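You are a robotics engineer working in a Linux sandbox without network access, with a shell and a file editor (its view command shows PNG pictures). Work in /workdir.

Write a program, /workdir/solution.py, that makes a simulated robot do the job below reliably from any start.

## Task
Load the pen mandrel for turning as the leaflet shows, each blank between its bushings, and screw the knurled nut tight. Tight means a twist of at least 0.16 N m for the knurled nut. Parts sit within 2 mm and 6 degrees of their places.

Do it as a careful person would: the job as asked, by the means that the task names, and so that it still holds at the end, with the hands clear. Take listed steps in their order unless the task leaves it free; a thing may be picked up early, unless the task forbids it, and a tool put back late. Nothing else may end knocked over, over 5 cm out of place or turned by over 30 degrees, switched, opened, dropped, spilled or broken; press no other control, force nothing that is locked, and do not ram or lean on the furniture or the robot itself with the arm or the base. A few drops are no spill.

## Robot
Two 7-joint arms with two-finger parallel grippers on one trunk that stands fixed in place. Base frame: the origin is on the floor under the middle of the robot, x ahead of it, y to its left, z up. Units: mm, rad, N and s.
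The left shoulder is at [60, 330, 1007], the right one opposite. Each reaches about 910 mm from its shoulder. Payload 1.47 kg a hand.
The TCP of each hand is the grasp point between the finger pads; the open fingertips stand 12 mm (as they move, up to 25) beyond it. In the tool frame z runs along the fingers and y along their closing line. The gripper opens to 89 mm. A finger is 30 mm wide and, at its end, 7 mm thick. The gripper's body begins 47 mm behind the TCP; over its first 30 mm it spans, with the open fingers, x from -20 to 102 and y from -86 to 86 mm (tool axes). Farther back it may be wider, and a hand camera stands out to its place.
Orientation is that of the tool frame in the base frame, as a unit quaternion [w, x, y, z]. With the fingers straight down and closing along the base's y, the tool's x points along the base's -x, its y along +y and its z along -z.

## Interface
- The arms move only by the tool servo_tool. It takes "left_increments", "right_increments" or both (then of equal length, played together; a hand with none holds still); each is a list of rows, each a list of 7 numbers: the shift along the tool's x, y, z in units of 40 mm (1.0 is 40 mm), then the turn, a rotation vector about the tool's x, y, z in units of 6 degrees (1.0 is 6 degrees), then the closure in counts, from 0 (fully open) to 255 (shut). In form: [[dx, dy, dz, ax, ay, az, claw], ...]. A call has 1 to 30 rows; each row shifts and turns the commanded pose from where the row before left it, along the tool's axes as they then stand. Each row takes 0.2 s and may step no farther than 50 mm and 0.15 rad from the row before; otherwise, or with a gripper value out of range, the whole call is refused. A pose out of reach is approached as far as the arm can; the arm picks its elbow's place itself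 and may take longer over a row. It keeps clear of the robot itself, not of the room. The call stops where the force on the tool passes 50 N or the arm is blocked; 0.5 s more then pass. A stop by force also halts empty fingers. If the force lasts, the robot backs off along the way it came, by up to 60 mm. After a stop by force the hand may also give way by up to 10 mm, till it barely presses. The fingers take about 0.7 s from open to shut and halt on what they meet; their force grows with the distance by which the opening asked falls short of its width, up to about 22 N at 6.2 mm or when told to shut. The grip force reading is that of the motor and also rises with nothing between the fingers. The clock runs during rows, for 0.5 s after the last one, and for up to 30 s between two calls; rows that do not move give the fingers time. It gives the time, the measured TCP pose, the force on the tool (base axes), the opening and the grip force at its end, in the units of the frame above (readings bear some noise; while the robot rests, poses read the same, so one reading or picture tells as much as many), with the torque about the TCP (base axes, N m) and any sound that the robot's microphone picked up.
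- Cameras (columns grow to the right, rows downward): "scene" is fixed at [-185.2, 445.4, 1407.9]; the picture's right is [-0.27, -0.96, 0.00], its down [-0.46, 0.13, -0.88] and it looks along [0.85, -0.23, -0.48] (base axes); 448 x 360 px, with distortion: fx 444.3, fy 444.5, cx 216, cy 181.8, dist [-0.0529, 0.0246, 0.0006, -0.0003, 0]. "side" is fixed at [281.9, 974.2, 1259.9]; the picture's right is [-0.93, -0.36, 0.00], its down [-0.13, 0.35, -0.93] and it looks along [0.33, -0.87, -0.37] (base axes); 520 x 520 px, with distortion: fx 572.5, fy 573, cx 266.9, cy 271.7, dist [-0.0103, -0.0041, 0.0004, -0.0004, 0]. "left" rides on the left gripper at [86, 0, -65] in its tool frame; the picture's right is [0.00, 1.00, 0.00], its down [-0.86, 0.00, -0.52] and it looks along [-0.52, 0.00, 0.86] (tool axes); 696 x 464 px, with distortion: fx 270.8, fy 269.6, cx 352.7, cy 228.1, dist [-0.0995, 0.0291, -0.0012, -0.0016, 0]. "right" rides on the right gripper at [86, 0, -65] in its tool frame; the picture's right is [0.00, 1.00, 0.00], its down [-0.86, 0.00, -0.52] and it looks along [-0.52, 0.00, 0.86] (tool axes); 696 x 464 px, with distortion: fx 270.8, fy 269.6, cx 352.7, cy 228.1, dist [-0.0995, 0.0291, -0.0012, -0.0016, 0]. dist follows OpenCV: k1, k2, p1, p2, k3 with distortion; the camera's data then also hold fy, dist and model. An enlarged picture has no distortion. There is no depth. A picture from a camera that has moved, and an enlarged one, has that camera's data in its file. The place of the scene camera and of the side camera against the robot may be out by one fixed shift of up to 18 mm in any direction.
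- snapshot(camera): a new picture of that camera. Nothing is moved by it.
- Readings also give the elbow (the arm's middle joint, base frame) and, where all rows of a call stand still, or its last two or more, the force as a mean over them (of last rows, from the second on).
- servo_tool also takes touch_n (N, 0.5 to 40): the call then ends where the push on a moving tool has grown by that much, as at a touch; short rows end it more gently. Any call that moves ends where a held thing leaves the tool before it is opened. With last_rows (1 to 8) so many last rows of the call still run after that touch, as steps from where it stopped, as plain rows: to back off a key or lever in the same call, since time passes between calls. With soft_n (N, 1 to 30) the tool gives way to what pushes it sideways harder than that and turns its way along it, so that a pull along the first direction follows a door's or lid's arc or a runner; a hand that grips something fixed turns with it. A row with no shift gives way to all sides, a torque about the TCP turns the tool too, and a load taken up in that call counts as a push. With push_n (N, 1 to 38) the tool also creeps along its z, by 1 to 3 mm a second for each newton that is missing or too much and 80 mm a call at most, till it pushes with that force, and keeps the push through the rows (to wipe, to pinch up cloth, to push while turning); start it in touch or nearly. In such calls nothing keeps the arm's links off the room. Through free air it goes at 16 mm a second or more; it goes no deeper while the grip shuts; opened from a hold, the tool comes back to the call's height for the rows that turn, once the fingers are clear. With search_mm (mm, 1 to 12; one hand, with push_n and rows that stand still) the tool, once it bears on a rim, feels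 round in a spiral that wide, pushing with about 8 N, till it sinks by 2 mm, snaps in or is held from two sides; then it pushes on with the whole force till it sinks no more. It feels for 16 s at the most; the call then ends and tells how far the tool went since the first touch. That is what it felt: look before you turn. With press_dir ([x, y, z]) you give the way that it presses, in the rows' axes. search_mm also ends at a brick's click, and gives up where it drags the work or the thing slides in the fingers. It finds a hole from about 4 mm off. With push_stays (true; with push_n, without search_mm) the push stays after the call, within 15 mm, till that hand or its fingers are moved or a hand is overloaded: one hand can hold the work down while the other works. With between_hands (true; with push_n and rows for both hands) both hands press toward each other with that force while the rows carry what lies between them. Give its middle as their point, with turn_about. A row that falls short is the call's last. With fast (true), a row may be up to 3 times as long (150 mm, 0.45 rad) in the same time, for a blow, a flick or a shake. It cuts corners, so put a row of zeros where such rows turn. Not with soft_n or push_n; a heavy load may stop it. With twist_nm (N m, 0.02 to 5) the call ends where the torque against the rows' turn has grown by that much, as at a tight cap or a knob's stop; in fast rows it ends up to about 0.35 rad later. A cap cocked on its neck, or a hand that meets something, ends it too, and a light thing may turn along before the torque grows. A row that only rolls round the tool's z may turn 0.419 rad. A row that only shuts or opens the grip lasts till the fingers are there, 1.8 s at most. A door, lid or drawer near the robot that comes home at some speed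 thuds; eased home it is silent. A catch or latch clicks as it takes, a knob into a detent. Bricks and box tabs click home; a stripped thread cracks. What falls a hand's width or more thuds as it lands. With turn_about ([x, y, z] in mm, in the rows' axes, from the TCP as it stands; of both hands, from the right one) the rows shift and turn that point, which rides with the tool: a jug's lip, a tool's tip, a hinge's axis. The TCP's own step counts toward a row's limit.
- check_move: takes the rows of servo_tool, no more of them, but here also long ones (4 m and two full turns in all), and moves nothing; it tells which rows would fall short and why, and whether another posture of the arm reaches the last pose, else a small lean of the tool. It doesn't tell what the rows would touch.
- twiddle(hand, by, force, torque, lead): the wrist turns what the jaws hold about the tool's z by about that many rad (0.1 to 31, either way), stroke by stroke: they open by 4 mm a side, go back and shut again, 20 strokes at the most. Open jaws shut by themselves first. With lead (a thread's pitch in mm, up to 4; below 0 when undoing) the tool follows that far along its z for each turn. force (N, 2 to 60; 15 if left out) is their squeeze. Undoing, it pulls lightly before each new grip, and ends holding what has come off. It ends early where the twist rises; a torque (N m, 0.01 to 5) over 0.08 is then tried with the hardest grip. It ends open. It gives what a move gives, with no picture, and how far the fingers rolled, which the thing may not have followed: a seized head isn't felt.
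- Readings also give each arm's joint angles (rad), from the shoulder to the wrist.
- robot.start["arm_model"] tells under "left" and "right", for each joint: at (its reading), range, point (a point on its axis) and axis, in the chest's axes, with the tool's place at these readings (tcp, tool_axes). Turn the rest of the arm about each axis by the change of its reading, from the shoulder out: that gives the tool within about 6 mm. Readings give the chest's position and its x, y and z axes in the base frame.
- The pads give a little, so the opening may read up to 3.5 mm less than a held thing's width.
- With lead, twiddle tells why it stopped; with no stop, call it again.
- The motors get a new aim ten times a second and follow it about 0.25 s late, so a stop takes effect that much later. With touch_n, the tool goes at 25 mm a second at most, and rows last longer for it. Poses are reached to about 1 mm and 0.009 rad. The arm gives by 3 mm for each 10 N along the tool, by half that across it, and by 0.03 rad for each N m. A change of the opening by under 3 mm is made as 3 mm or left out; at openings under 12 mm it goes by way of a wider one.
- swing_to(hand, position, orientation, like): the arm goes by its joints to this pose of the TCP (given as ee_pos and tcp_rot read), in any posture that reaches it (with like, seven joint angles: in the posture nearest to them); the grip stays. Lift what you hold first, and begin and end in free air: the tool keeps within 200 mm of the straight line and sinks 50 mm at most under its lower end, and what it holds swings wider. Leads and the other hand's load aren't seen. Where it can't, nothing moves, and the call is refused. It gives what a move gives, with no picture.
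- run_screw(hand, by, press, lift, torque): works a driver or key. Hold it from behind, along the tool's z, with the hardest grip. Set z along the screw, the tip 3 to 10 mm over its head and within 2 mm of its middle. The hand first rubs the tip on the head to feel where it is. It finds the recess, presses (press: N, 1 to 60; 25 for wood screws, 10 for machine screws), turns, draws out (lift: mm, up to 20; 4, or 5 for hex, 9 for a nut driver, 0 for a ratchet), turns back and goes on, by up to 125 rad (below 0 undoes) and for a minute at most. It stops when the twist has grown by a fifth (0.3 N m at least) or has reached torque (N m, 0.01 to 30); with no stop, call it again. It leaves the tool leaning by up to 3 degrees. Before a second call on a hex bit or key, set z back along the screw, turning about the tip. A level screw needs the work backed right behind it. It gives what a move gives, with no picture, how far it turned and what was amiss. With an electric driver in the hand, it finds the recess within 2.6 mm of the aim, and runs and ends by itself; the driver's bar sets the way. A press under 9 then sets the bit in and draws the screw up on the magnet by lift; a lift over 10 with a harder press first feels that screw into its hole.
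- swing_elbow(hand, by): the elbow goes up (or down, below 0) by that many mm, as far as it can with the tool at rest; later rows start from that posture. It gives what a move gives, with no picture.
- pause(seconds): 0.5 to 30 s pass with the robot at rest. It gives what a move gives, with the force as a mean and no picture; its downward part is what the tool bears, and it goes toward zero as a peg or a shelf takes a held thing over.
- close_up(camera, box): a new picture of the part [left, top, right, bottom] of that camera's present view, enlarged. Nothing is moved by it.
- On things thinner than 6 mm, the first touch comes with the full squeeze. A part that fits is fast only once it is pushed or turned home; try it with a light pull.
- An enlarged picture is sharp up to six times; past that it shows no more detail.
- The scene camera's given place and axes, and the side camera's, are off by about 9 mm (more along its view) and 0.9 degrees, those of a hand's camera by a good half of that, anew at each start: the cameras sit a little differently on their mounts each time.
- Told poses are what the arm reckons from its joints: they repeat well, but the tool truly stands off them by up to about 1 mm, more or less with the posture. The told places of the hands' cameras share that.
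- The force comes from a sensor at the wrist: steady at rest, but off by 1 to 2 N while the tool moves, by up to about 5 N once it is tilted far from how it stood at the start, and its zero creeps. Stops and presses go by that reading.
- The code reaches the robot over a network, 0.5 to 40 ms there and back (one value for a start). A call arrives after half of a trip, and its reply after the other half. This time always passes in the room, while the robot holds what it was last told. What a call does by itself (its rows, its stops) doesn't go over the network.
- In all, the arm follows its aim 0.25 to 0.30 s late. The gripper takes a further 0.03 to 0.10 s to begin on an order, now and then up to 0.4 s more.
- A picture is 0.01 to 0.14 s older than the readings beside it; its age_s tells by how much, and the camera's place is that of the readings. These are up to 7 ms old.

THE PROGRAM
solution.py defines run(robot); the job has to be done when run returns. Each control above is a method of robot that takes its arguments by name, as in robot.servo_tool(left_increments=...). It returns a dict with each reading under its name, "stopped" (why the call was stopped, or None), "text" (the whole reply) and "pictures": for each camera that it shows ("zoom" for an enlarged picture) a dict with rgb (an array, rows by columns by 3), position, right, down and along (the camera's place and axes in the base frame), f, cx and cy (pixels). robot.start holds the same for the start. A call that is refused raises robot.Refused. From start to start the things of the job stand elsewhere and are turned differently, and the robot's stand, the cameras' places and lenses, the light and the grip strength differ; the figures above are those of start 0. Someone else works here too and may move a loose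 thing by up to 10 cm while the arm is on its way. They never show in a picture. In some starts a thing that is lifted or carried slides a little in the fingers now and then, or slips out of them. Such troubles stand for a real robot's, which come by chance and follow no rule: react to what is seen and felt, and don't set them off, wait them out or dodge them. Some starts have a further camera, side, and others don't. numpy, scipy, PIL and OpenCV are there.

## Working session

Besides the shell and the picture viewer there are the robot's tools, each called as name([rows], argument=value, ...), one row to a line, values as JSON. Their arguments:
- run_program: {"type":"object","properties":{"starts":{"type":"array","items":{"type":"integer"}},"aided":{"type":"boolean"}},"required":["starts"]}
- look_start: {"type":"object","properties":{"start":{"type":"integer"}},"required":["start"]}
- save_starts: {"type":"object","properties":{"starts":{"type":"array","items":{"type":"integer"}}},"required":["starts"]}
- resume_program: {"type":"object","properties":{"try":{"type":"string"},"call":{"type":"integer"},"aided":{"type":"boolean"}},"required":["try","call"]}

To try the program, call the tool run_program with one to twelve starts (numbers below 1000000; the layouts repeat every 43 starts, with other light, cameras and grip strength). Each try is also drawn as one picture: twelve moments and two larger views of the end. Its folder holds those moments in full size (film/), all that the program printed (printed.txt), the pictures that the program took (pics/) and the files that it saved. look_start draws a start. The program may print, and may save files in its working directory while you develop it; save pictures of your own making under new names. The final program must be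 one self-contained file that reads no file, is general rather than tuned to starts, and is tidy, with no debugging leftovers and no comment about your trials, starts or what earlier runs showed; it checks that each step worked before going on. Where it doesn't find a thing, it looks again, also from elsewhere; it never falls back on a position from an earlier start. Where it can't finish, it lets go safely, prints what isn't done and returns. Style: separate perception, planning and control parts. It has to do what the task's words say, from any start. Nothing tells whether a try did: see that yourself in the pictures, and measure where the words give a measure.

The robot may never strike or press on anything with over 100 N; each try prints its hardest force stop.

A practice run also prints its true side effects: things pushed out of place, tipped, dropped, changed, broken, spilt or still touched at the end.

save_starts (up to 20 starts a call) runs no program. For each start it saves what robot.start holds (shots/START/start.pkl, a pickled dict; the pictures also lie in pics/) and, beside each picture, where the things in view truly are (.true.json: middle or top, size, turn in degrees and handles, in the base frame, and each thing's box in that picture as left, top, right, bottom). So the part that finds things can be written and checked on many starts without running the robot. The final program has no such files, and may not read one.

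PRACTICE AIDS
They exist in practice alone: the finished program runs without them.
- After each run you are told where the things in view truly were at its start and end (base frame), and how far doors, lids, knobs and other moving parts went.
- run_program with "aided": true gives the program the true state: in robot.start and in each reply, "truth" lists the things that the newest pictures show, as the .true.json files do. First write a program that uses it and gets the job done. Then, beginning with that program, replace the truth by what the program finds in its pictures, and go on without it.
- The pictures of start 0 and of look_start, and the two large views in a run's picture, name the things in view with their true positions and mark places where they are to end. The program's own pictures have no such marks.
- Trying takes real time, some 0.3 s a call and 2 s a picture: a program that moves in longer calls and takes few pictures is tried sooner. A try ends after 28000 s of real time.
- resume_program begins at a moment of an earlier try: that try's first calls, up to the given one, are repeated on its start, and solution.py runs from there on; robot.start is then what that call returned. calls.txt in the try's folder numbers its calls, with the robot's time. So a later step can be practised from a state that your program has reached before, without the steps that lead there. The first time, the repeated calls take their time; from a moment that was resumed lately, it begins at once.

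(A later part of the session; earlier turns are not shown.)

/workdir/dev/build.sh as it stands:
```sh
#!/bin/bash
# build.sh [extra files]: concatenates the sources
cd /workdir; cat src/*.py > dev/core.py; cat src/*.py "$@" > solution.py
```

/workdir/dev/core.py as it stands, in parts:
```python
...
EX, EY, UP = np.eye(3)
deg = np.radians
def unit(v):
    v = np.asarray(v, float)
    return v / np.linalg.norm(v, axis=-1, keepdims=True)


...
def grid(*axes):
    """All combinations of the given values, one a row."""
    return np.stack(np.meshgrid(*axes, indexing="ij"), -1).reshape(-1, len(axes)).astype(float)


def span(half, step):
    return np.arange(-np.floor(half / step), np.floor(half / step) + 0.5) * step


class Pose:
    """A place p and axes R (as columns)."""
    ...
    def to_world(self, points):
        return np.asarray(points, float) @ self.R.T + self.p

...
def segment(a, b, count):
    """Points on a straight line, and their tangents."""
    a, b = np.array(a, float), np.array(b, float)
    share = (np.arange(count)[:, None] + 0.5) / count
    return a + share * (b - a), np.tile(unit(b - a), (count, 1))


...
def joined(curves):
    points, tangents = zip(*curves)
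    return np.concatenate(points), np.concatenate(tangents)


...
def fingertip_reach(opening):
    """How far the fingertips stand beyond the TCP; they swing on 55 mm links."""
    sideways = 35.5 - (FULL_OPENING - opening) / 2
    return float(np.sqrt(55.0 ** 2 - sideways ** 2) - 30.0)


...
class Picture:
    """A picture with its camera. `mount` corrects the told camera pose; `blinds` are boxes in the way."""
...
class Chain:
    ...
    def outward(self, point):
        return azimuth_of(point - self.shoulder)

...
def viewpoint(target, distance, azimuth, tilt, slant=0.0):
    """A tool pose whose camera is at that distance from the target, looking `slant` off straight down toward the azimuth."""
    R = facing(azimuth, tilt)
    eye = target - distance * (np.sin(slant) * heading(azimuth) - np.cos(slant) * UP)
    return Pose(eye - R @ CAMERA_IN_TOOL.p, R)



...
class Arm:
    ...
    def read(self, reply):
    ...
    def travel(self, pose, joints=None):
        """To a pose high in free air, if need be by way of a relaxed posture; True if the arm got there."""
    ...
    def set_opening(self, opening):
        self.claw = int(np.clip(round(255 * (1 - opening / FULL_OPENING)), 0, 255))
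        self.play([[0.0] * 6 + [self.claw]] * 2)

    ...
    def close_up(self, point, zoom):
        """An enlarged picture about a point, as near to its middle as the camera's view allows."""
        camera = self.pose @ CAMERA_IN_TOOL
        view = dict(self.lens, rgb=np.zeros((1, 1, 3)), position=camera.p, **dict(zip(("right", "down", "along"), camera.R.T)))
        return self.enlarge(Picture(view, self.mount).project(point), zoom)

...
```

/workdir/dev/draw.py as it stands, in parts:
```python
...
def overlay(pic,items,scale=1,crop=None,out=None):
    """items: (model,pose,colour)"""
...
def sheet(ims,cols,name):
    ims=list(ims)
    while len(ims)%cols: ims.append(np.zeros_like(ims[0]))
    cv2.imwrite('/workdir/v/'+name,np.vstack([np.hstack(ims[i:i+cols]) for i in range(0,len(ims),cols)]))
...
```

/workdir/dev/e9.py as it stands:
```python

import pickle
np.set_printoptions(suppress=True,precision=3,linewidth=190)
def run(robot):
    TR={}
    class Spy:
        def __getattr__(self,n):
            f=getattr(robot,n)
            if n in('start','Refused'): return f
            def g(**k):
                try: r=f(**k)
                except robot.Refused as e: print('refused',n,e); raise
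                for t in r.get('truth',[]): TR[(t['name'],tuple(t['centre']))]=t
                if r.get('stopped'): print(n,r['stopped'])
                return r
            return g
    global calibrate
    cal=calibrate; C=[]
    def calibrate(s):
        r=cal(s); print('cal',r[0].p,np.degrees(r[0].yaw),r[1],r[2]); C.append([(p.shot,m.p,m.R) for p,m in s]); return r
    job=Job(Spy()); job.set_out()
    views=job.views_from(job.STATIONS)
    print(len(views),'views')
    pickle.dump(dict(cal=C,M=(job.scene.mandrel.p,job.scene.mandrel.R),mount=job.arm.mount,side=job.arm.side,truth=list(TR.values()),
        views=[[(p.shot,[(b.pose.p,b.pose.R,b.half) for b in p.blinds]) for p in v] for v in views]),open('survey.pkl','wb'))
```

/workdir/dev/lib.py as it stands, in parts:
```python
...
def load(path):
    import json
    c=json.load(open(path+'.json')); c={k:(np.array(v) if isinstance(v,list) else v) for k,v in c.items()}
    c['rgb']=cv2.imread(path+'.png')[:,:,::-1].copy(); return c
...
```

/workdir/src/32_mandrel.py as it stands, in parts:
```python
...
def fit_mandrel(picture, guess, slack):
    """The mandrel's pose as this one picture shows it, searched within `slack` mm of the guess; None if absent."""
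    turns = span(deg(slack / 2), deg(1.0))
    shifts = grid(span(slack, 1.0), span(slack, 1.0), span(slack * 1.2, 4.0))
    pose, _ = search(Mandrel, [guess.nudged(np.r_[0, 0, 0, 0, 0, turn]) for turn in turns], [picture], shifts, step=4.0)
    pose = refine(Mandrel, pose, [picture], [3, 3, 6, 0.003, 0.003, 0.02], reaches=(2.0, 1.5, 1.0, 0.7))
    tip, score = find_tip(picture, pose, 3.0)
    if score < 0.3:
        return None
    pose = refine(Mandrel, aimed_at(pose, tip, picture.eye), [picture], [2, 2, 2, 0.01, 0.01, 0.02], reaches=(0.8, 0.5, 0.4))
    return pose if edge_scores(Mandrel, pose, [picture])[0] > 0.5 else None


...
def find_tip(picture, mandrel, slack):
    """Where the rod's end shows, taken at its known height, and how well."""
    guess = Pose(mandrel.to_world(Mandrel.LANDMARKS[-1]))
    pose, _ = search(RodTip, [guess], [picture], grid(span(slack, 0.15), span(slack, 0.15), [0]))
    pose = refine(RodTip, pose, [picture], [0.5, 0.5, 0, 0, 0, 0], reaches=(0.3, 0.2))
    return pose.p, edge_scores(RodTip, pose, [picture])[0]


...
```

```bash
cd /workdir && python3 - <<'E'
p='/workdir/src/32_mandrel.py'
s=open(p).read()
s=s.replace('''    turns = span(deg(slack / 2), deg(1.0))
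    shifts = grid(span(slack, 1.0), span(slack, 1.0), span(slack * 1.2, 4.0))
''','''    turns = span(deg(slack / 2), deg(1.5))
    shifts = grid(span(slack, 1.2), span(slack, 1.2), span(slack, 8.0)) @ [EX, EY, unit(picture.eye - guess.p)]
''')
s=s.replace("[3, 3, 6, 0.003, 0.003, 0.02], reaches=(2.0, 1.5, 1.0, 0.7))","[3, 3, 8, 0.003, 0.003, 0.02], reaches=(2.0, 1.5, 1.0, 0.7))")
s=s.replace("tip, score = find_tip(picture, pose, 3.0)","tip, score = find_tip(picture, pose, 5.0)")
open(p,'w').write(s)
E
dev/build.sh dev/e9.py
```

```text
(no output)
```

run_program(starts=[129,90,91,92,94,97,98,100,101,104,108,109], aided=true)

```text
start 129: the program ran to its end; ended at 31 s after 28 calls; force stops 0; side effects: none; picture: runs/016_start129/film.png
truly, at the start (base frame, mm): spacer middle [503.0, 310.0, 737.0], turned 5.0 degrees; steel bushing middle [477.0, 468.0, 754.0], turned 27.0 degrees; long pen blank middle [732.0, 272.0, 753.0], turned 45.0 degrees; brass bushing middle [496.0, 441.0, 758.0], turned -68.0 degrees; short pen blank middle [744.0, 165.0, 769.0], turned -108.0 degrees; black bushing middle [523.0, 396.0, 754.0], turned -45.0 degrees; spacer middle [473.0, 363.0, 737.0], turned -66.0 degrees; knurled nut middle [559.0, 433.0, 752.0], turned -45.0 degrees
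truly, at the end (base frame, mm): spacer middle [503.0, 310.0, 737.0], turned 5.0 degrees; steel bushing middle [477.0, 468.0, 754.0], turned 27.0 degrees; long pen blank middle [732.0, 272.0, 753.0], turned 45.0 degrees; brass bushing middle [496.0, 441.0, 758.0], turned -68.0 degrees; short pen blank middle [744.0, 165.0, 769.0], turned -108.0 degrees; black bushing middle [523.0, 396.0, 754.0], turned -45.0 degrees; spacer middle [473.0, 363.0, 737.0], turned -66.0 degrees; knurled nut middle [559.0, 433.0, 752.0], turned -45.0 degrees; bushing board middle [505.0, 450.0, 743.0], turned -45.0 degrees; kit tray middle [363.0, 624.0, 748.0], turned -45.0 degrees; mandrel leaflet middle [839.0, 375.0, 863.0], turned -41.0 degrees
cal [662.778 310.737 745.286] 135.05470100843178 [ 1.526  0.333 -4.114 -0.001 -0.003  0.013] [0.286 0.609 0.236 0.327 0.2   0.157]
3 views

start 90: the program ran to its end; ended at 30 s after 28 calls; force stops 0; side effects: none; picture: runs/016_start90/film.png
truly, at the start (base frame, mm): spacer middle [669.0, 75.0, 737.0], turned 120.0 degrees; steel bushing middle [683.0, 7.0, 754.0], turned -73.0 degrees; long pen blank middle [612.0, -212.0, 774.0], turned 57.0 degrees; brass bushing middle [697.0, -41.0, 758.0], turned -73.0 degrees; short pen blank middle [585.0, -309.0, 769.0], turned -38.0 degrees; black bushing middle [711.0, -89.0, 754.0], turned -73.0 degrees; spacer middle [568.0, 44.0, 737.0], turned 13.0 degrees; knurled nut middle [761.0, -74.0, 752.0], turned -73.0 degrees
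truly, at the end (base frame, mm): spacer middle [669.0, 75.0, 737.0], turned 120.0 degrees; steel bushing middle [683.0, 7.0, 754.0], turned -73.0 degrees; long pen blank middle [612.0, -212.0, 774.0], turned 57.0 degrees; brass bushing middle [697.0, -41.0, 758.0], turned -73.0 degrees; short pen blank middle [585.0, -309.0, 769.0], turned -38.0 degrees; black bushing middle [711.0, -89.0, 754.0], turned -73.0 degrees; spacer middle [568.0, 44.0, 737.0], turned 13.0 degrees; knurled nut middle [761.0, -74.0, 752.0], turned -73.0 degrees; bushing board middle [722.0, -34.0, 743.0], turned -73.0 degrees; blank stand middle [604.0, -263.0, 743.0], turned -104.0 degrees; kit tray middle [698.0, 235.0, 748.0], turned -90.0 degrees; mandrel leaflet middle [945.0, -146.0, 863.0], turned -82.0 degrees
cal [ 689.452 -199.113  748.324] 90.03294522097904 [-3.253 -1.023  3.837 -0.001 -0.007  0.003] [0.216 0.248 0.107 0.278 0.268 0.377]
3 views

start 91: the program ran to its end; ended at 29 s after 28 calls; force stops 0; side effects: none; picture: runs/016_start91/film.png
truly, at the start (base frame, mm): spacer middle [740.0, 327.0, 737.0], turned 74.0 degrees; steel bushing middle [467.0, 425.0, 754.0], turned -15.0 degrees; long pen blank middle [702.0, 172.0, 774.0], turned -56.0 degrees; brass bushing middle [493.0, 427.0, 758.0], turned 12.0 degrees; short pen blank middle [736.0, 122.0, 769.0], turned -56.0 degrees; black bushing middle [563.0, 399.0, 754.0], turned -15.0 degrees; spacer middle [426.0, 405.0, 737.0], turned -48.0 degrees; knurled nut middle [577.0, 449.0, 752.0], turned -15.0 degrees
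truly, at the end (base frame, mm): spacer middle [740.0, 327.0, 737.0], turned 74.0 degrees; steel bushing middle [467.0, 425.0, 754.0], turned -15.0 degrees; long pen blank middle [702.0, 172.0, 774.0], turned -56.0 degrees; brass bushing middle [493.0, 427.0, 758.0], turned 12.0 degrees; short pen blank middle [736.0, 122.0, 769.0], turned -56.0 degrees; black bushing middle [563.0, 399.0, 754.0], turned -15.0 degrees; spacer middle [426.0, 405.0, 737.0], turned -48.0 degrees; knurled nut middle [577.0, 449.0, 752.0], turned -15.0 degrees; bushing board middle [522.0, 437.0, 743.0], turned -15.0 degrees; kit tray middle [363.0, 624.0, 748.0], turned -45.0 degrees; mandrel leaflet middle [812.0, 446.0, 863.0], turned -46.0 degrees
cal [663.024 309.389 746.379] 135.04800492042298 [-2.746  5.199 -4.075 -0.003 -0.002  0.   ] [0.104 0.231 0.243 0.204 0.297 0.155]
3 views

start 92: the program ran to its end; ended at 30 s after 28 calls; force stops 0; side effects: none; picture: runs/016_start92/film.png
truly, at the start (base frame, mm): spacer middle [649.0, 49.0, 737.0], turned -55.0 degrees; steel bushing middle [610.0, -56.0, 754.0], turned -69.0 degrees; long pen blank middle [675.0, -332.0, 759.0], turned -148.0 degrees; brass bushing middle [645.0, -96.0, 758.0], turned 60.0 degrees; short pen blank middle [569.0, -391.0, 769.0], turned -125.0 degrees; black bushing middle [646.0, -149.0, 754.0], turned -69.0 degrees; spacer middle [792.0, -103.0, 737.0], turned -49.0 degrees; knurled nut middle [695.0, -130.0, 752.0], turned -69.0 degrees
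truly, at the end (base frame, mm): spacer middle [649.0, 49.0, 737.0], turned -55.0 degrees; steel bushing middle [610.0, -56.0, 754.0], turned -69.0 degrees; long pen blank middle [675.0, -332.0, 759.0], turned -148.0 degrees; brass bushing middle [645.0, -96.0, 758.0], turned 60.0 degrees; short pen blank middle [569.0, -391.0, 769.0], turned -125.0 degrees; black bushing middle [646.0, -149.0, 754.0], turned -69.0 degrees; spacer middle [792.0, -103.0, 737.0], turned -49.0 degrees; knurled nut middle [695.0, -130.0, 752.0], turned -69.0 degrees; bushing board middle [652.0, -93.0, 743.0], turned -69.0 degrees; kit tray middle [698.0, 185.0, 748.0], turned -90.0 degrees; blank stand middle [586.0, -367.0, 743.0], turned -125.0 degrees
cal [ 687.687 -249.764  747.647] 89.99309484197022 [ 0.761  0.838  4.835 -0.008  0.001  0.001] [0.132 0.202 0.131 0.106 0.212 0.127]
3 views

start 94: the program ran to its end; ended at 30 s after 28 calls; force stops 0; side effects: none; picture: runs/016_start94/film.png
truly, at the start (base frame, mm): spacer middle [658.0, 407.0, 737.0], turned -42.0 degrees; steel bushing middle [470.0, 474.0, 754.0], turned -57.0 degrees; long pen blank middle [723.0, 143.0, 774.0], turned -83.0 degrees; brass bushing middle [497.0, 432.0, 758.0], turned -57.0 degrees; short pen blank middle [731.0, 83.0, 769.0], turned -83.0 degrees; black bushing middle [559.0, 330.0, 739.0], turned 73.0 degrees; spacer middle [674.0, 419.0, 737.0], turned 125.0 degrees; knurled nut middle [588.0, 412.0, 752.0], turned 121.0 degrees; kit tray middle [363.0, 624.0, 748.0], turned -45.0 degrees
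truly, at the end (base frame, mm): spacer middle [658.0, 407.0, 737.0], turned -42.0 degrees; steel bushing middle [470.0, 474.0, 754.0], turned -57.0 degrees; long pen blank middle [723.0, 143.0, 774.0], turned -83.0 degrees; brass bushing middle [497.0, 432.0, 758.0], turned -57.0 degrees; short pen blank middle [731.0, 83.0, 769.0], turned -83.0 degrees; black bushing middle [559.0, 330.0, 739.0], turned 73.0 degrees; spacer middle [674.0, 419.0, 737.0], turned 125.0 degrees; knurled nut middle [588.0, 412.0, 752.0], turned 121.0 degrees; bushing board middle [519.0, 446.0, 743.0], turned -57.0 degrees; kit tray middle [363.0, 624.0, 748.0], turned -45.0 degrees; mandrel leaflet middle [815.0, 504.0, 863.0], turned -55.0 degrees
cal [662.639 310.665 745.898] 134.9028155161543 [-2.558 -0.529  1.254  0.002 -0.002  0.01 ] [0.117 0.209 0.329 0.287 0.393 0.276]
3 views

start 97: the program ran to its end; ended at 29 s after 28 calls; force stops 0; side effects: none; picture: runs/016_start97/film.png
truly, at the start (base frame, mm): spacer middle [590.0, 334.0, 737.0], turned 57.0 degrees; steel bushing middle [471.0, 463.0, 754.0], turned -127.0 degrees; long pen blank middle [719.0, 212.0, 741.0], turned 179.0 degrees; brass bushing middle [494.0, 423.0, 758.0], turned -41.0 degrees; short pen blank middle [713.0, 85.0, 769.0], turned -84.0 degrees; black bushing middle [532.0, 390.0, 754.0], turned -41.0 degrees; spacer middle [635.0, 451.0, 737.0], turned 6.0 degrees; knurled nut middle [566.0, 430.0, 752.0], turned -41.0 degrees
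truly, at the end (base frame, mm): spacer middle [590.0, 334.0, 737.0], turned 57.0 degrees; steel bushing middle [471.0, 463.0, 754.0], turned -127.0 degrees; long pen blank middle [719.0, 212.0, 741.0], turned 179.0 degrees; brass bushing middle [494.0, 423.0, 758.0], turned -41.0 degrees; short pen blank middle [713.0, 85.0, 769.0], turned -84.0 degrees; black bushing middle [532.0, 390.0, 754.0], turned -41.0 degrees; spacer middle [635.0, 451.0, 737.0], turned 6.0 degrees; knurled nut middle [566.0, 430.0, 752.0], turned -41.0 degrees; bushing board middle [511.0, 442.0, 743.0], turned -41.0 degrees; kit tray middle [363.0, 624.0, 748.0], turned -45.0 degrees
cal [662.95  309.425 746.553] 135.06450797890253 [-3.148  3.065  2.528 -0.002  0.002  0.013] [0.123 0.149 0.187 0.223 0.324 0.244]
3 views

start 98: the program ran to its end; ended at 30 s after 28 calls; force stops 0; side effects: none; picture: runs/016_start98/film.png
truly, at the start (base frame, mm): spacer middle [501.0, 521.0, 737.0], turned -94.0 degrees; steel bushing middle [442.0, 385.0, 754.0], turned -40.0 degrees; long pen blank middle [618.0, 196.0, 741.0], turned 45.0 degrees; brass bushing middle [480.0, 353.0, 758.0], turned -40.0 degrees; short pen blank middle [738.0, 146.0, 769.0], turned -30.0 degrees; black bushing middle [518.0, 321.0, 754.0], turned -40.0 degrees; spacer middle [787.0, 244.0, 737.0], turned 51.0 degrees; knurled nut middle [552.0, 361.0, 752.0], turned -40.0 degrees; bushing board middle [497.0, 373.0, 743.0], turned -40.0 degrees
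truly, at the end (base frame, mm): spacer middle [501.0, 521.0, 737.0], turned -94.0 degrees; steel bushing middle [442.0, 385.0, 754.0], turned -40.0 degrees; long pen blank middle [618.0, 196.0, 741.0], turned 45.0 degrees; brass bushing middle [480.0, 353.0, 758.0], turned -40.0 degrees; short pen blank middle [738.0, 146.0, 769.0], turned -30.0 degrees; black bushing middle [518.0, 321.0, 754.0], turned -40.0 degrees; spacer middle [787.0, 244.0, 737.0], turned 51.0 degrees; knurled nut middle [552.0, 361.0, 752.0], turned -40.0 degrees; bushing board middle [497.0, 373.0, 743.0], turned -40.0 degrees; kit tray middle [363.0, 624.0, 748.0], turned -45.0 degrees; mandrel leaflet middle [834.0, 506.0, 863.0], turned -64.0 degrees
cal [663.217 310.633 745.234] 134.97140410007339 [-12.066  -3.223  -1.668   0.004   0.006   0.012] [0.129 0.216 0.199 0.387 0.228 0.331]
3 views

start 100: the program ran to its end; ended at 29 s after 28 calls; force stops 0; side effects: none; picture: runs/016_start100/film.png
truly, at the start (base frame, mm): spacer middle [462.0, 317.0, 737.0], turned -104.0 degrees; steel bushing middle [491.0, 432.0, 754.0], turned -56.0 degrees; long pen blank middle [709.0, 228.0, 759.0], turned -5.0 degrees; brass bushing middle [519.0, 391.0, 758.0], turned -56.0 degrees; short pen blank middle [891.0, 173.0, 769.0], turned -169.0 degrees; black bushing middle [548.0, 349.0, 754.0], turned -56.0 degrees; spacer middle [678.0, 384.0, 737.0], turned -77.0 degrees; knurled nut middle [590.0, 379.0, 752.0], turned -56.0 degrees
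truly, at the end (base frame, mm): spacer middle [462.0, 317.0, 737.0], turned -104.0 degrees; steel bushing middle [491.0, 432.0, 754.0], turned -56.0 degrees; long pen blank middle [709.0, 228.0, 759.0], turned -5.0 degrees; brass bushing middle [519.0, 391.0, 758.0], turned -56.0 degrees; short pen blank middle [891.0, 173.0, 769.0], turned -169.0 degrees; black bushing middle [548.0, 349.0, 754.0], turned -56.0 degrees; spacer middle [678.0, 384.0, 737.0], turned -77.0 degrees; knurled nut middle [590.0, 379.0, 752.0], turned -56.0 degrees; bushing board middle [541.0, 405.0, 743.0], turned -56.0 degrees; kit tray middle [363.0, 624.0, 748.0], turned -45.0 degrees; mandrel leaflet middle [803.0, 531.0, 863.0], turned -51.0 degrees
cal [663.288 310.152 746.376] 134.9908623104206 [-3.75   3.338 -3.414 -0.004 -0.009 -0.009] [0.126 0.119 0.141 0.287 0.056 0.22 ]
3 views

start 101: the program ran to its end; ended at 30 s after 28 calls; force stops 0; side effects: none; picture: runs/016_start101/film.png
truly, at the start (base frame, mm): spacer middle [409.0, 411.0, 737.0], turned 21.0 degrees; steel bushing middle [535.0, 470.0, 754.0], turned -36.0 degrees; long pen blank middle [760.0, 167.0, 774.0], turned -11.0 degrees; brass bushing middle [576.0, 441.0, 758.0], turned -36.0 degrees; short pen blank middle [834.0, 171.0, 769.0], turned -177.0 degrees; black bushing middle [617.0, 412.0, 754.0], turned -36.0 degrees; spacer middle [477.0, 502.0, 737.0], turned 169.0 degrees; knurled nut middle [647.0, 454.0, 752.0], turned -36.0 degrees
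truly, at the end (base frame, mm): spacer middle [409.0, 411.0, 737.0], turned 21.0 degrees; steel bushing middle [535.0, 470.0, 754.0], turned -36.0 degrees; long pen blank middle [760.0, 167.0, 774.0], turned -11.0 degrees; brass bushing middle [576.0, 441.0, 758.0], turned -36.0 degrees; short pen blank middle [834.0, 171.0, 769.0], turned -177.0 degrees; black bushing middle [617.0, 412.0, 754.0], turned -36.0 degrees; spacer middle [477.0, 502.0, 737.0], turned 169.0 degrees; knurled nut middle [647.0, 454.0, 752.0], turned -36.0 degrees; bushing board middle [591.0, 462.0, 743.0], turned -36.0 degrees; kit tray middle [363.0, 624.0, 748.0], turned -45.0 degrees
cal [663.542 311.615 745.826] 134.85266413158502 [ 5.503  2.686  2.476  0.001 -0.008 -0.001] [0.219 0.122 0.518 0.403 0.194 0.488]
3 views

start 104: the program ran to its end; ended at 30 s after 28 calls; force stops 0; side effects: none; picture: runs/016_start104/film.png
truly, at the start (base frame, mm): spacer middle [638.0, 264.0, 737.0], turned -80.0 degrees; steel bushing middle [526.0, 465.0, 754.0], turned -50.0 degrees; long pen blank middle [690.0, 151.0, 774.0], turned -19.0 degrees; brass bushing middle [558.0, 427.0, 758.0], turned -50.0 degrees; short pen blank middle [735.0, 146.0, 769.0], turned 146.0 degrees; black bushing middle [620.0, 373.0, 739.0], turned -32.0 degrees; spacer middle [486.0, 287.0, 737.0], turned 144.0 degrees; knurled nut middle [656.0, 424.0, 752.0], turned -123.0 degrees
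truly, at the end (base frame, mm): spacer middle [638.0, 264.0, 737.0], turned -80.0 degrees; steel bushing middle [526.0, 465.0, 754.0], turned -50.0 degrees; long pen blank middle [690.0, 151.0, 774.0], turned -19.0 degrees; brass bushing middle [558.0, 427.0, 758.0], turned -50.0 degrees; short pen blank middle [735.0, 146.0, 769.0], turned 146.0 degrees; black bushing middle [620.0, 373.0, 739.0], turned -32.0 degrees; spacer middle [486.0, 287.0, 737.0], turned 144.0 degrees; knurled nut middle [656.0, 424.0, 752.0], turned -123.0 degrees; bushing board middle [578.0, 444.0, 743.0], turned -50.0 degrees; kit tray middle [363.0, 624.0, 748.0], turned -45.0 degrees; mandrel leaflet middle [807.0, 489.0, 863.0], turned -52.0 degrees
cal [662.865 309.367 746.273] 134.99819534083127 [-0.4    1.553  0.175 -0.001  0.002  0.011] [0.155 0.185 0.265 0.183 0.286 0.152]
3 views

start 108: the program ran to its end; ended at 29 s after 28 calls; force stops 0; side effects: none; picture: runs/016_start108/film.png
truly, at the start (base frame, mm): spacer middle [720.0, 28.0, 737.0], turned 129.0 degrees; steel bushing middle [554.0, -85.0, 754.0], turned -27.0 degrees; long pen blank middle [717.0, -386.0, 774.0], turned -11.0 degrees; brass bushing middle [558.0, -121.0, 758.0], turned -84.0 degrees; short pen blank middle [677.0, -430.0, 769.0], turned 178.0 degrees; black bushing middle [563.0, -171.0, 754.0], turned -84.0 degrees; spacer middle [767.0, -330.0, 737.0], turned 49.0 degrees; knurled nut middle [615.0, -165.0, 752.0], turned -84.0 degrees
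truly, at the end (base frame, mm): spacer middle [720.0, 28.0, 737.0], turned 129.0 degrees; steel bushing middle [554.0, -85.0, 754.0], turned -27.0 degrees; long pen blank middle [717.0, -386.0, 774.0], turned -11.0 degrees; brass bushing middle [558.0, -121.0, 758.0], turned -84.0 degrees; short pen blank middle [677.0, -430.0, 769.0], turned 178.0 degrees; black bushing middle [563.0, -171.0, 754.0], turned -84.0 degrees; spacer middle [767.0, -330.0, 737.0], turned 49.0 degrees; knurled nut middle [615.0, -165.0, 752.0], turned -84.0 degrees; bushing board middle [584.0, -118.0, 743.0], turned -84.0 degrees; kit tray middle [698.0, 185.0, 748.0], turned -90.0 degrees; mandrel leaflet middle [928.0, -190.0, 863.0], turned -87.0 degrees
cal [ 691.132 -251.866  747.315] 89.55894286082749 [-2.076 -0.382 -1.11  -0.001  0.009  0.003] [0.343 0.414 0.214 0.407 0.249 0.682]
3 views

start 109: the program ran to its end; ended at 30 s after 28 calls; force stops 0; side effects: none; picture: runs/016_start109/film.png
truly, at the start (base frame, mm): spacer middle [617.0, 279.0, 737.0], turned 159.0 degrees; steel bushing middle [459.0, 370.0, 754.0], turned -95.0 degrees; long pen blank middle [703.0, 235.0, 759.0], turned -4.0 degrees; brass bushing middle [497.0, 353.0, 758.0], turned 14.0 degrees; short pen blank middle [787.0, 123.0, 769.0], turned -21.0 degrees; black bushing middle [549.0, 316.0, 754.0], turned -24.0 degrees; spacer middle [409.0, 429.0, 737.0], turned 116.0 degrees; knurled nut middle [569.0, 364.0, 752.0], turned -24.0 degrees
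truly, at the end (base frame, mm): spacer middle [617.0, 279.0, 737.0], turned 159.0 degrees; steel bushing middle [459.0, 370.0, 754.0], turned -95.0 degrees; long pen blank middle [703.0, 235.0, 759.0], turned -4.0 degrees; brass bushing middle [497.0, 353.0, 758.0], turned 14.0 degrees; short pen blank middle [787.0, 123.0, 769.0], turned -21.0 degrees; black bushing middle [549.0, 316.0, 754.0], turned -24.0 degrees; spacer middle [409.0, 429.0, 737.0], turned 116.0 degrees; knurled nut middle [569.0, 364.0, 752.0], turned -24.0 degrees; bushing board middle [513.0, 360.0, 743.0], turned -24.0 degrees; kit tray middle [363.0, 624.0, 748.0], turned -45.0 degrees
cal [663.357 309.908 746.298] 135.12574956743387 [-2.977 -0.589  4.918 -0.005 -0.    -0.004] [0.181 0.219 0.436 0.17  0.412 0.276]
3 views
```

```bash
cd /workdir && python3 - <<'E'
import sys,time; sys.path.insert(0,'dev')
from draw import *
D=pickle.load(open('runs/012_start25/dump.pkl','rb'))
class F:
    def __init__(s,o): s.o=o
    def edges(s,eye,step):
        t=fingertip_reach(s.o); c=[]
        for sd in (-1,1):
            y=sd*s.o/2; Y=sd*(s.o/2+7)
            c+=[segment((15,y,t-38),(15,y,t),25),segment((15,Y,t-38),(15,Y,t),25),segment((15,y,t),(-15,y,t),25),segment((-15,y,t),(-15,y,t-38),25),segment((15,y,t),(15,Y,t),6),segment((15,y,t-38),(15,Y,t-38),6),segment((15,y,t-38),(-15,y,t-38),16)]
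        return joined(c)
ims=[]
for d in [D[i] for i in (0,1,13,17)]:
    pic=Picture(d['shot'],d['mount']); print(d['tag'],d['opening'])
    pic.rgb=np.clip(255*(pic.rgb/255.)**0.6,0,255).astype(np.uint8)
    ims.append(overlay(pic,[(F(d['opening']),Pose(d['p'],d['R']),(0,255,0))],scale=1.4))
sheet(ims,2,'a.png')
E
```

```text
look 30.8
hover 14.8
hover 16.0
hover 0.0
```

View /workdir/v/a.png

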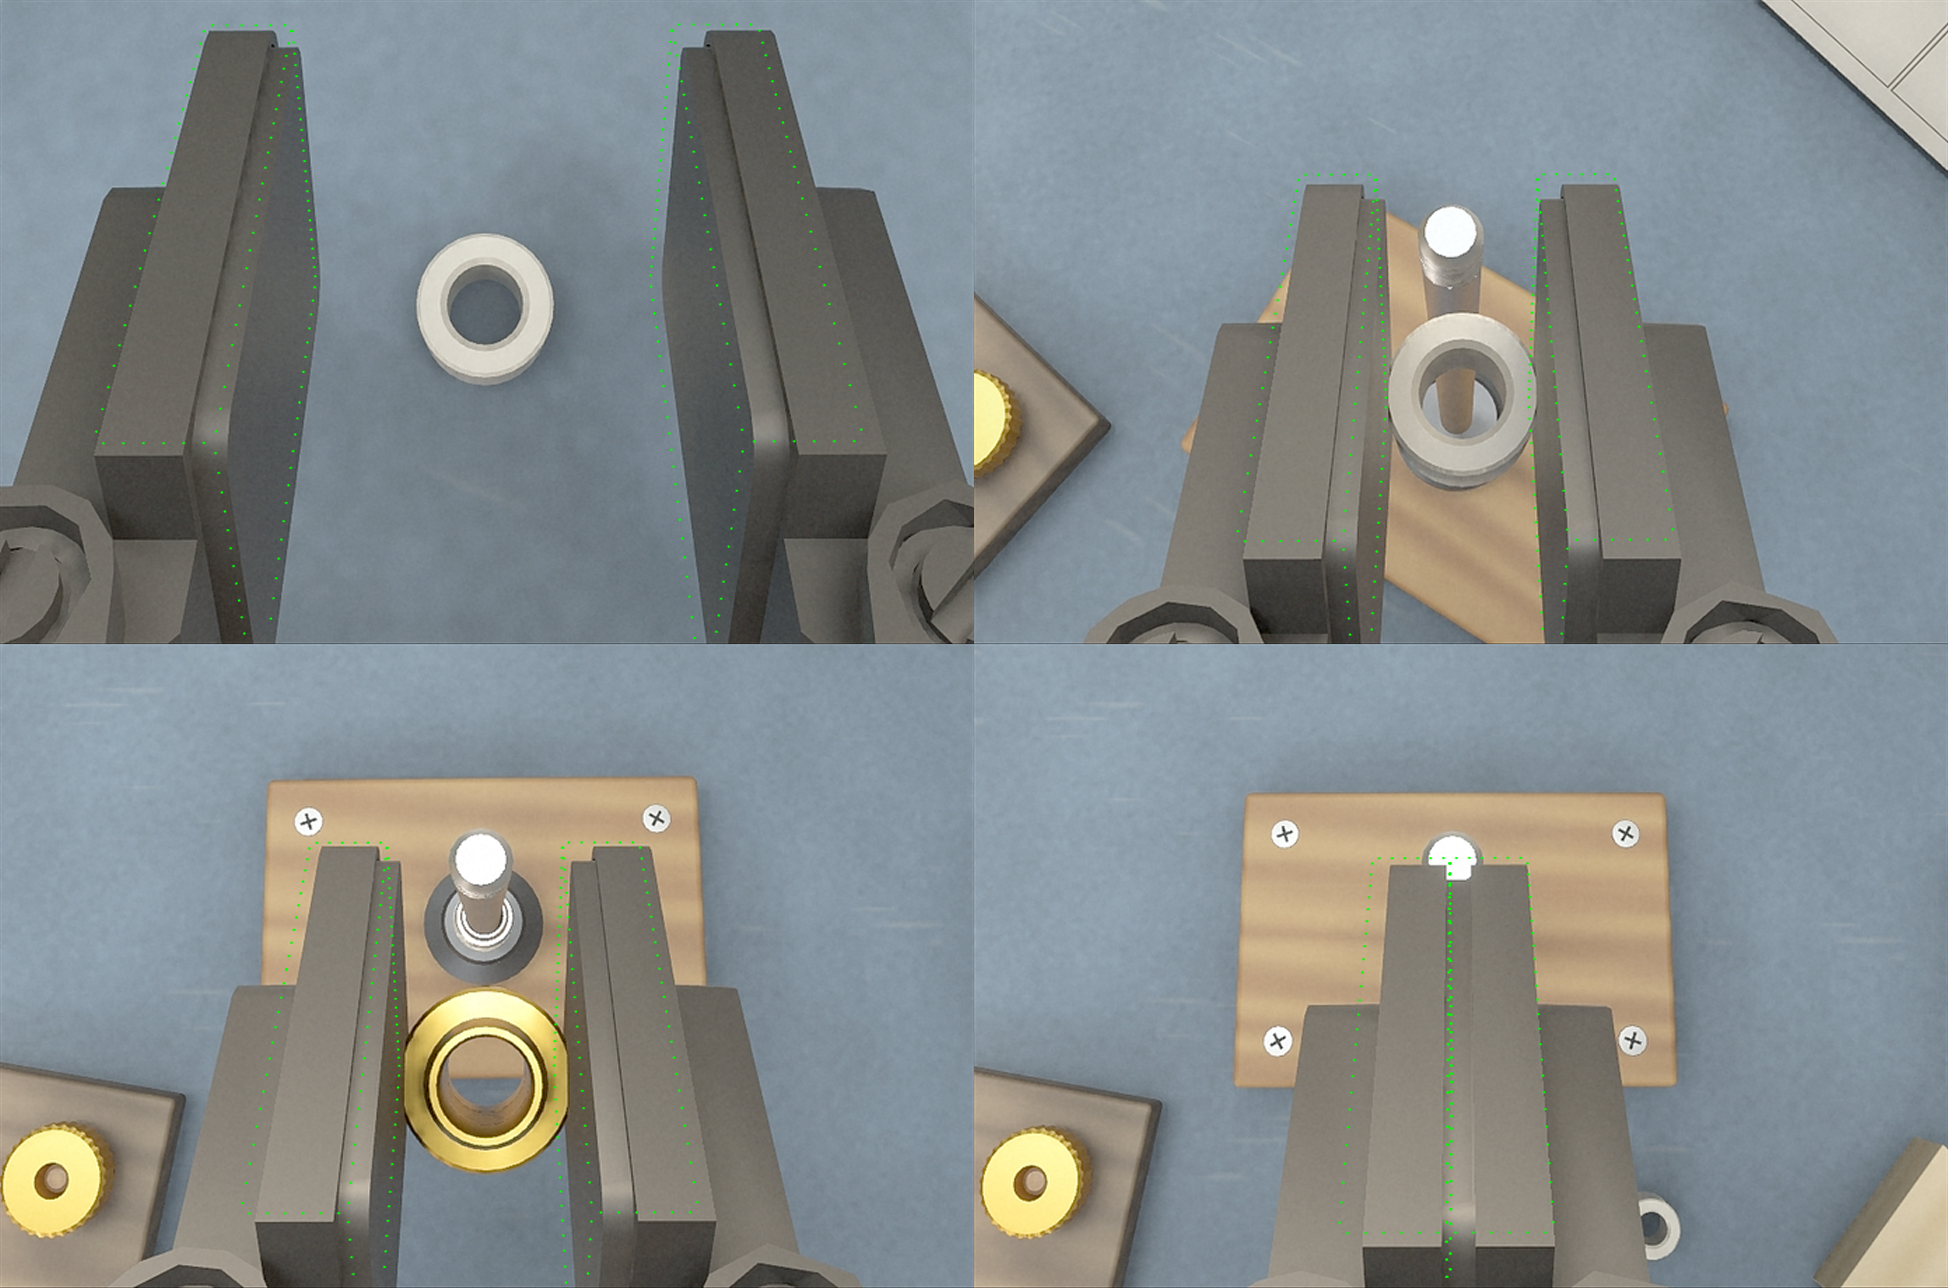

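```bash
cd /workdir && python3 - <<'E'
p='/workdir/dev/e9.py'
s=open(p).read()
s=s.replace("    views=job.views_from","""    arm=job.arm; M=job.scene.mandrel
    arm.travel(viewpoint(M.p,400,arm.chain.outward(M.p),deg(45),deg(8))); arm.set_opening(50)
    F=(arm.close_up(arm.pose.to_world([0,0,8]),2.2).shot,arm.pose.p,arm.pose.R,arm.opening); arm.set_opening(90)
    views=job.views_from""").replace("dict(cal=C,","dict(F=F,cal=C,").replace("    print(len(views),'views')\n","").replace("print('cal',r[0].p,np.degrees(r[0].yaw),r[1],r[2]); ","")
open(p,'w').write(s)
E
dev/build.sh dev/e9.py
```

```text
(no output)
```

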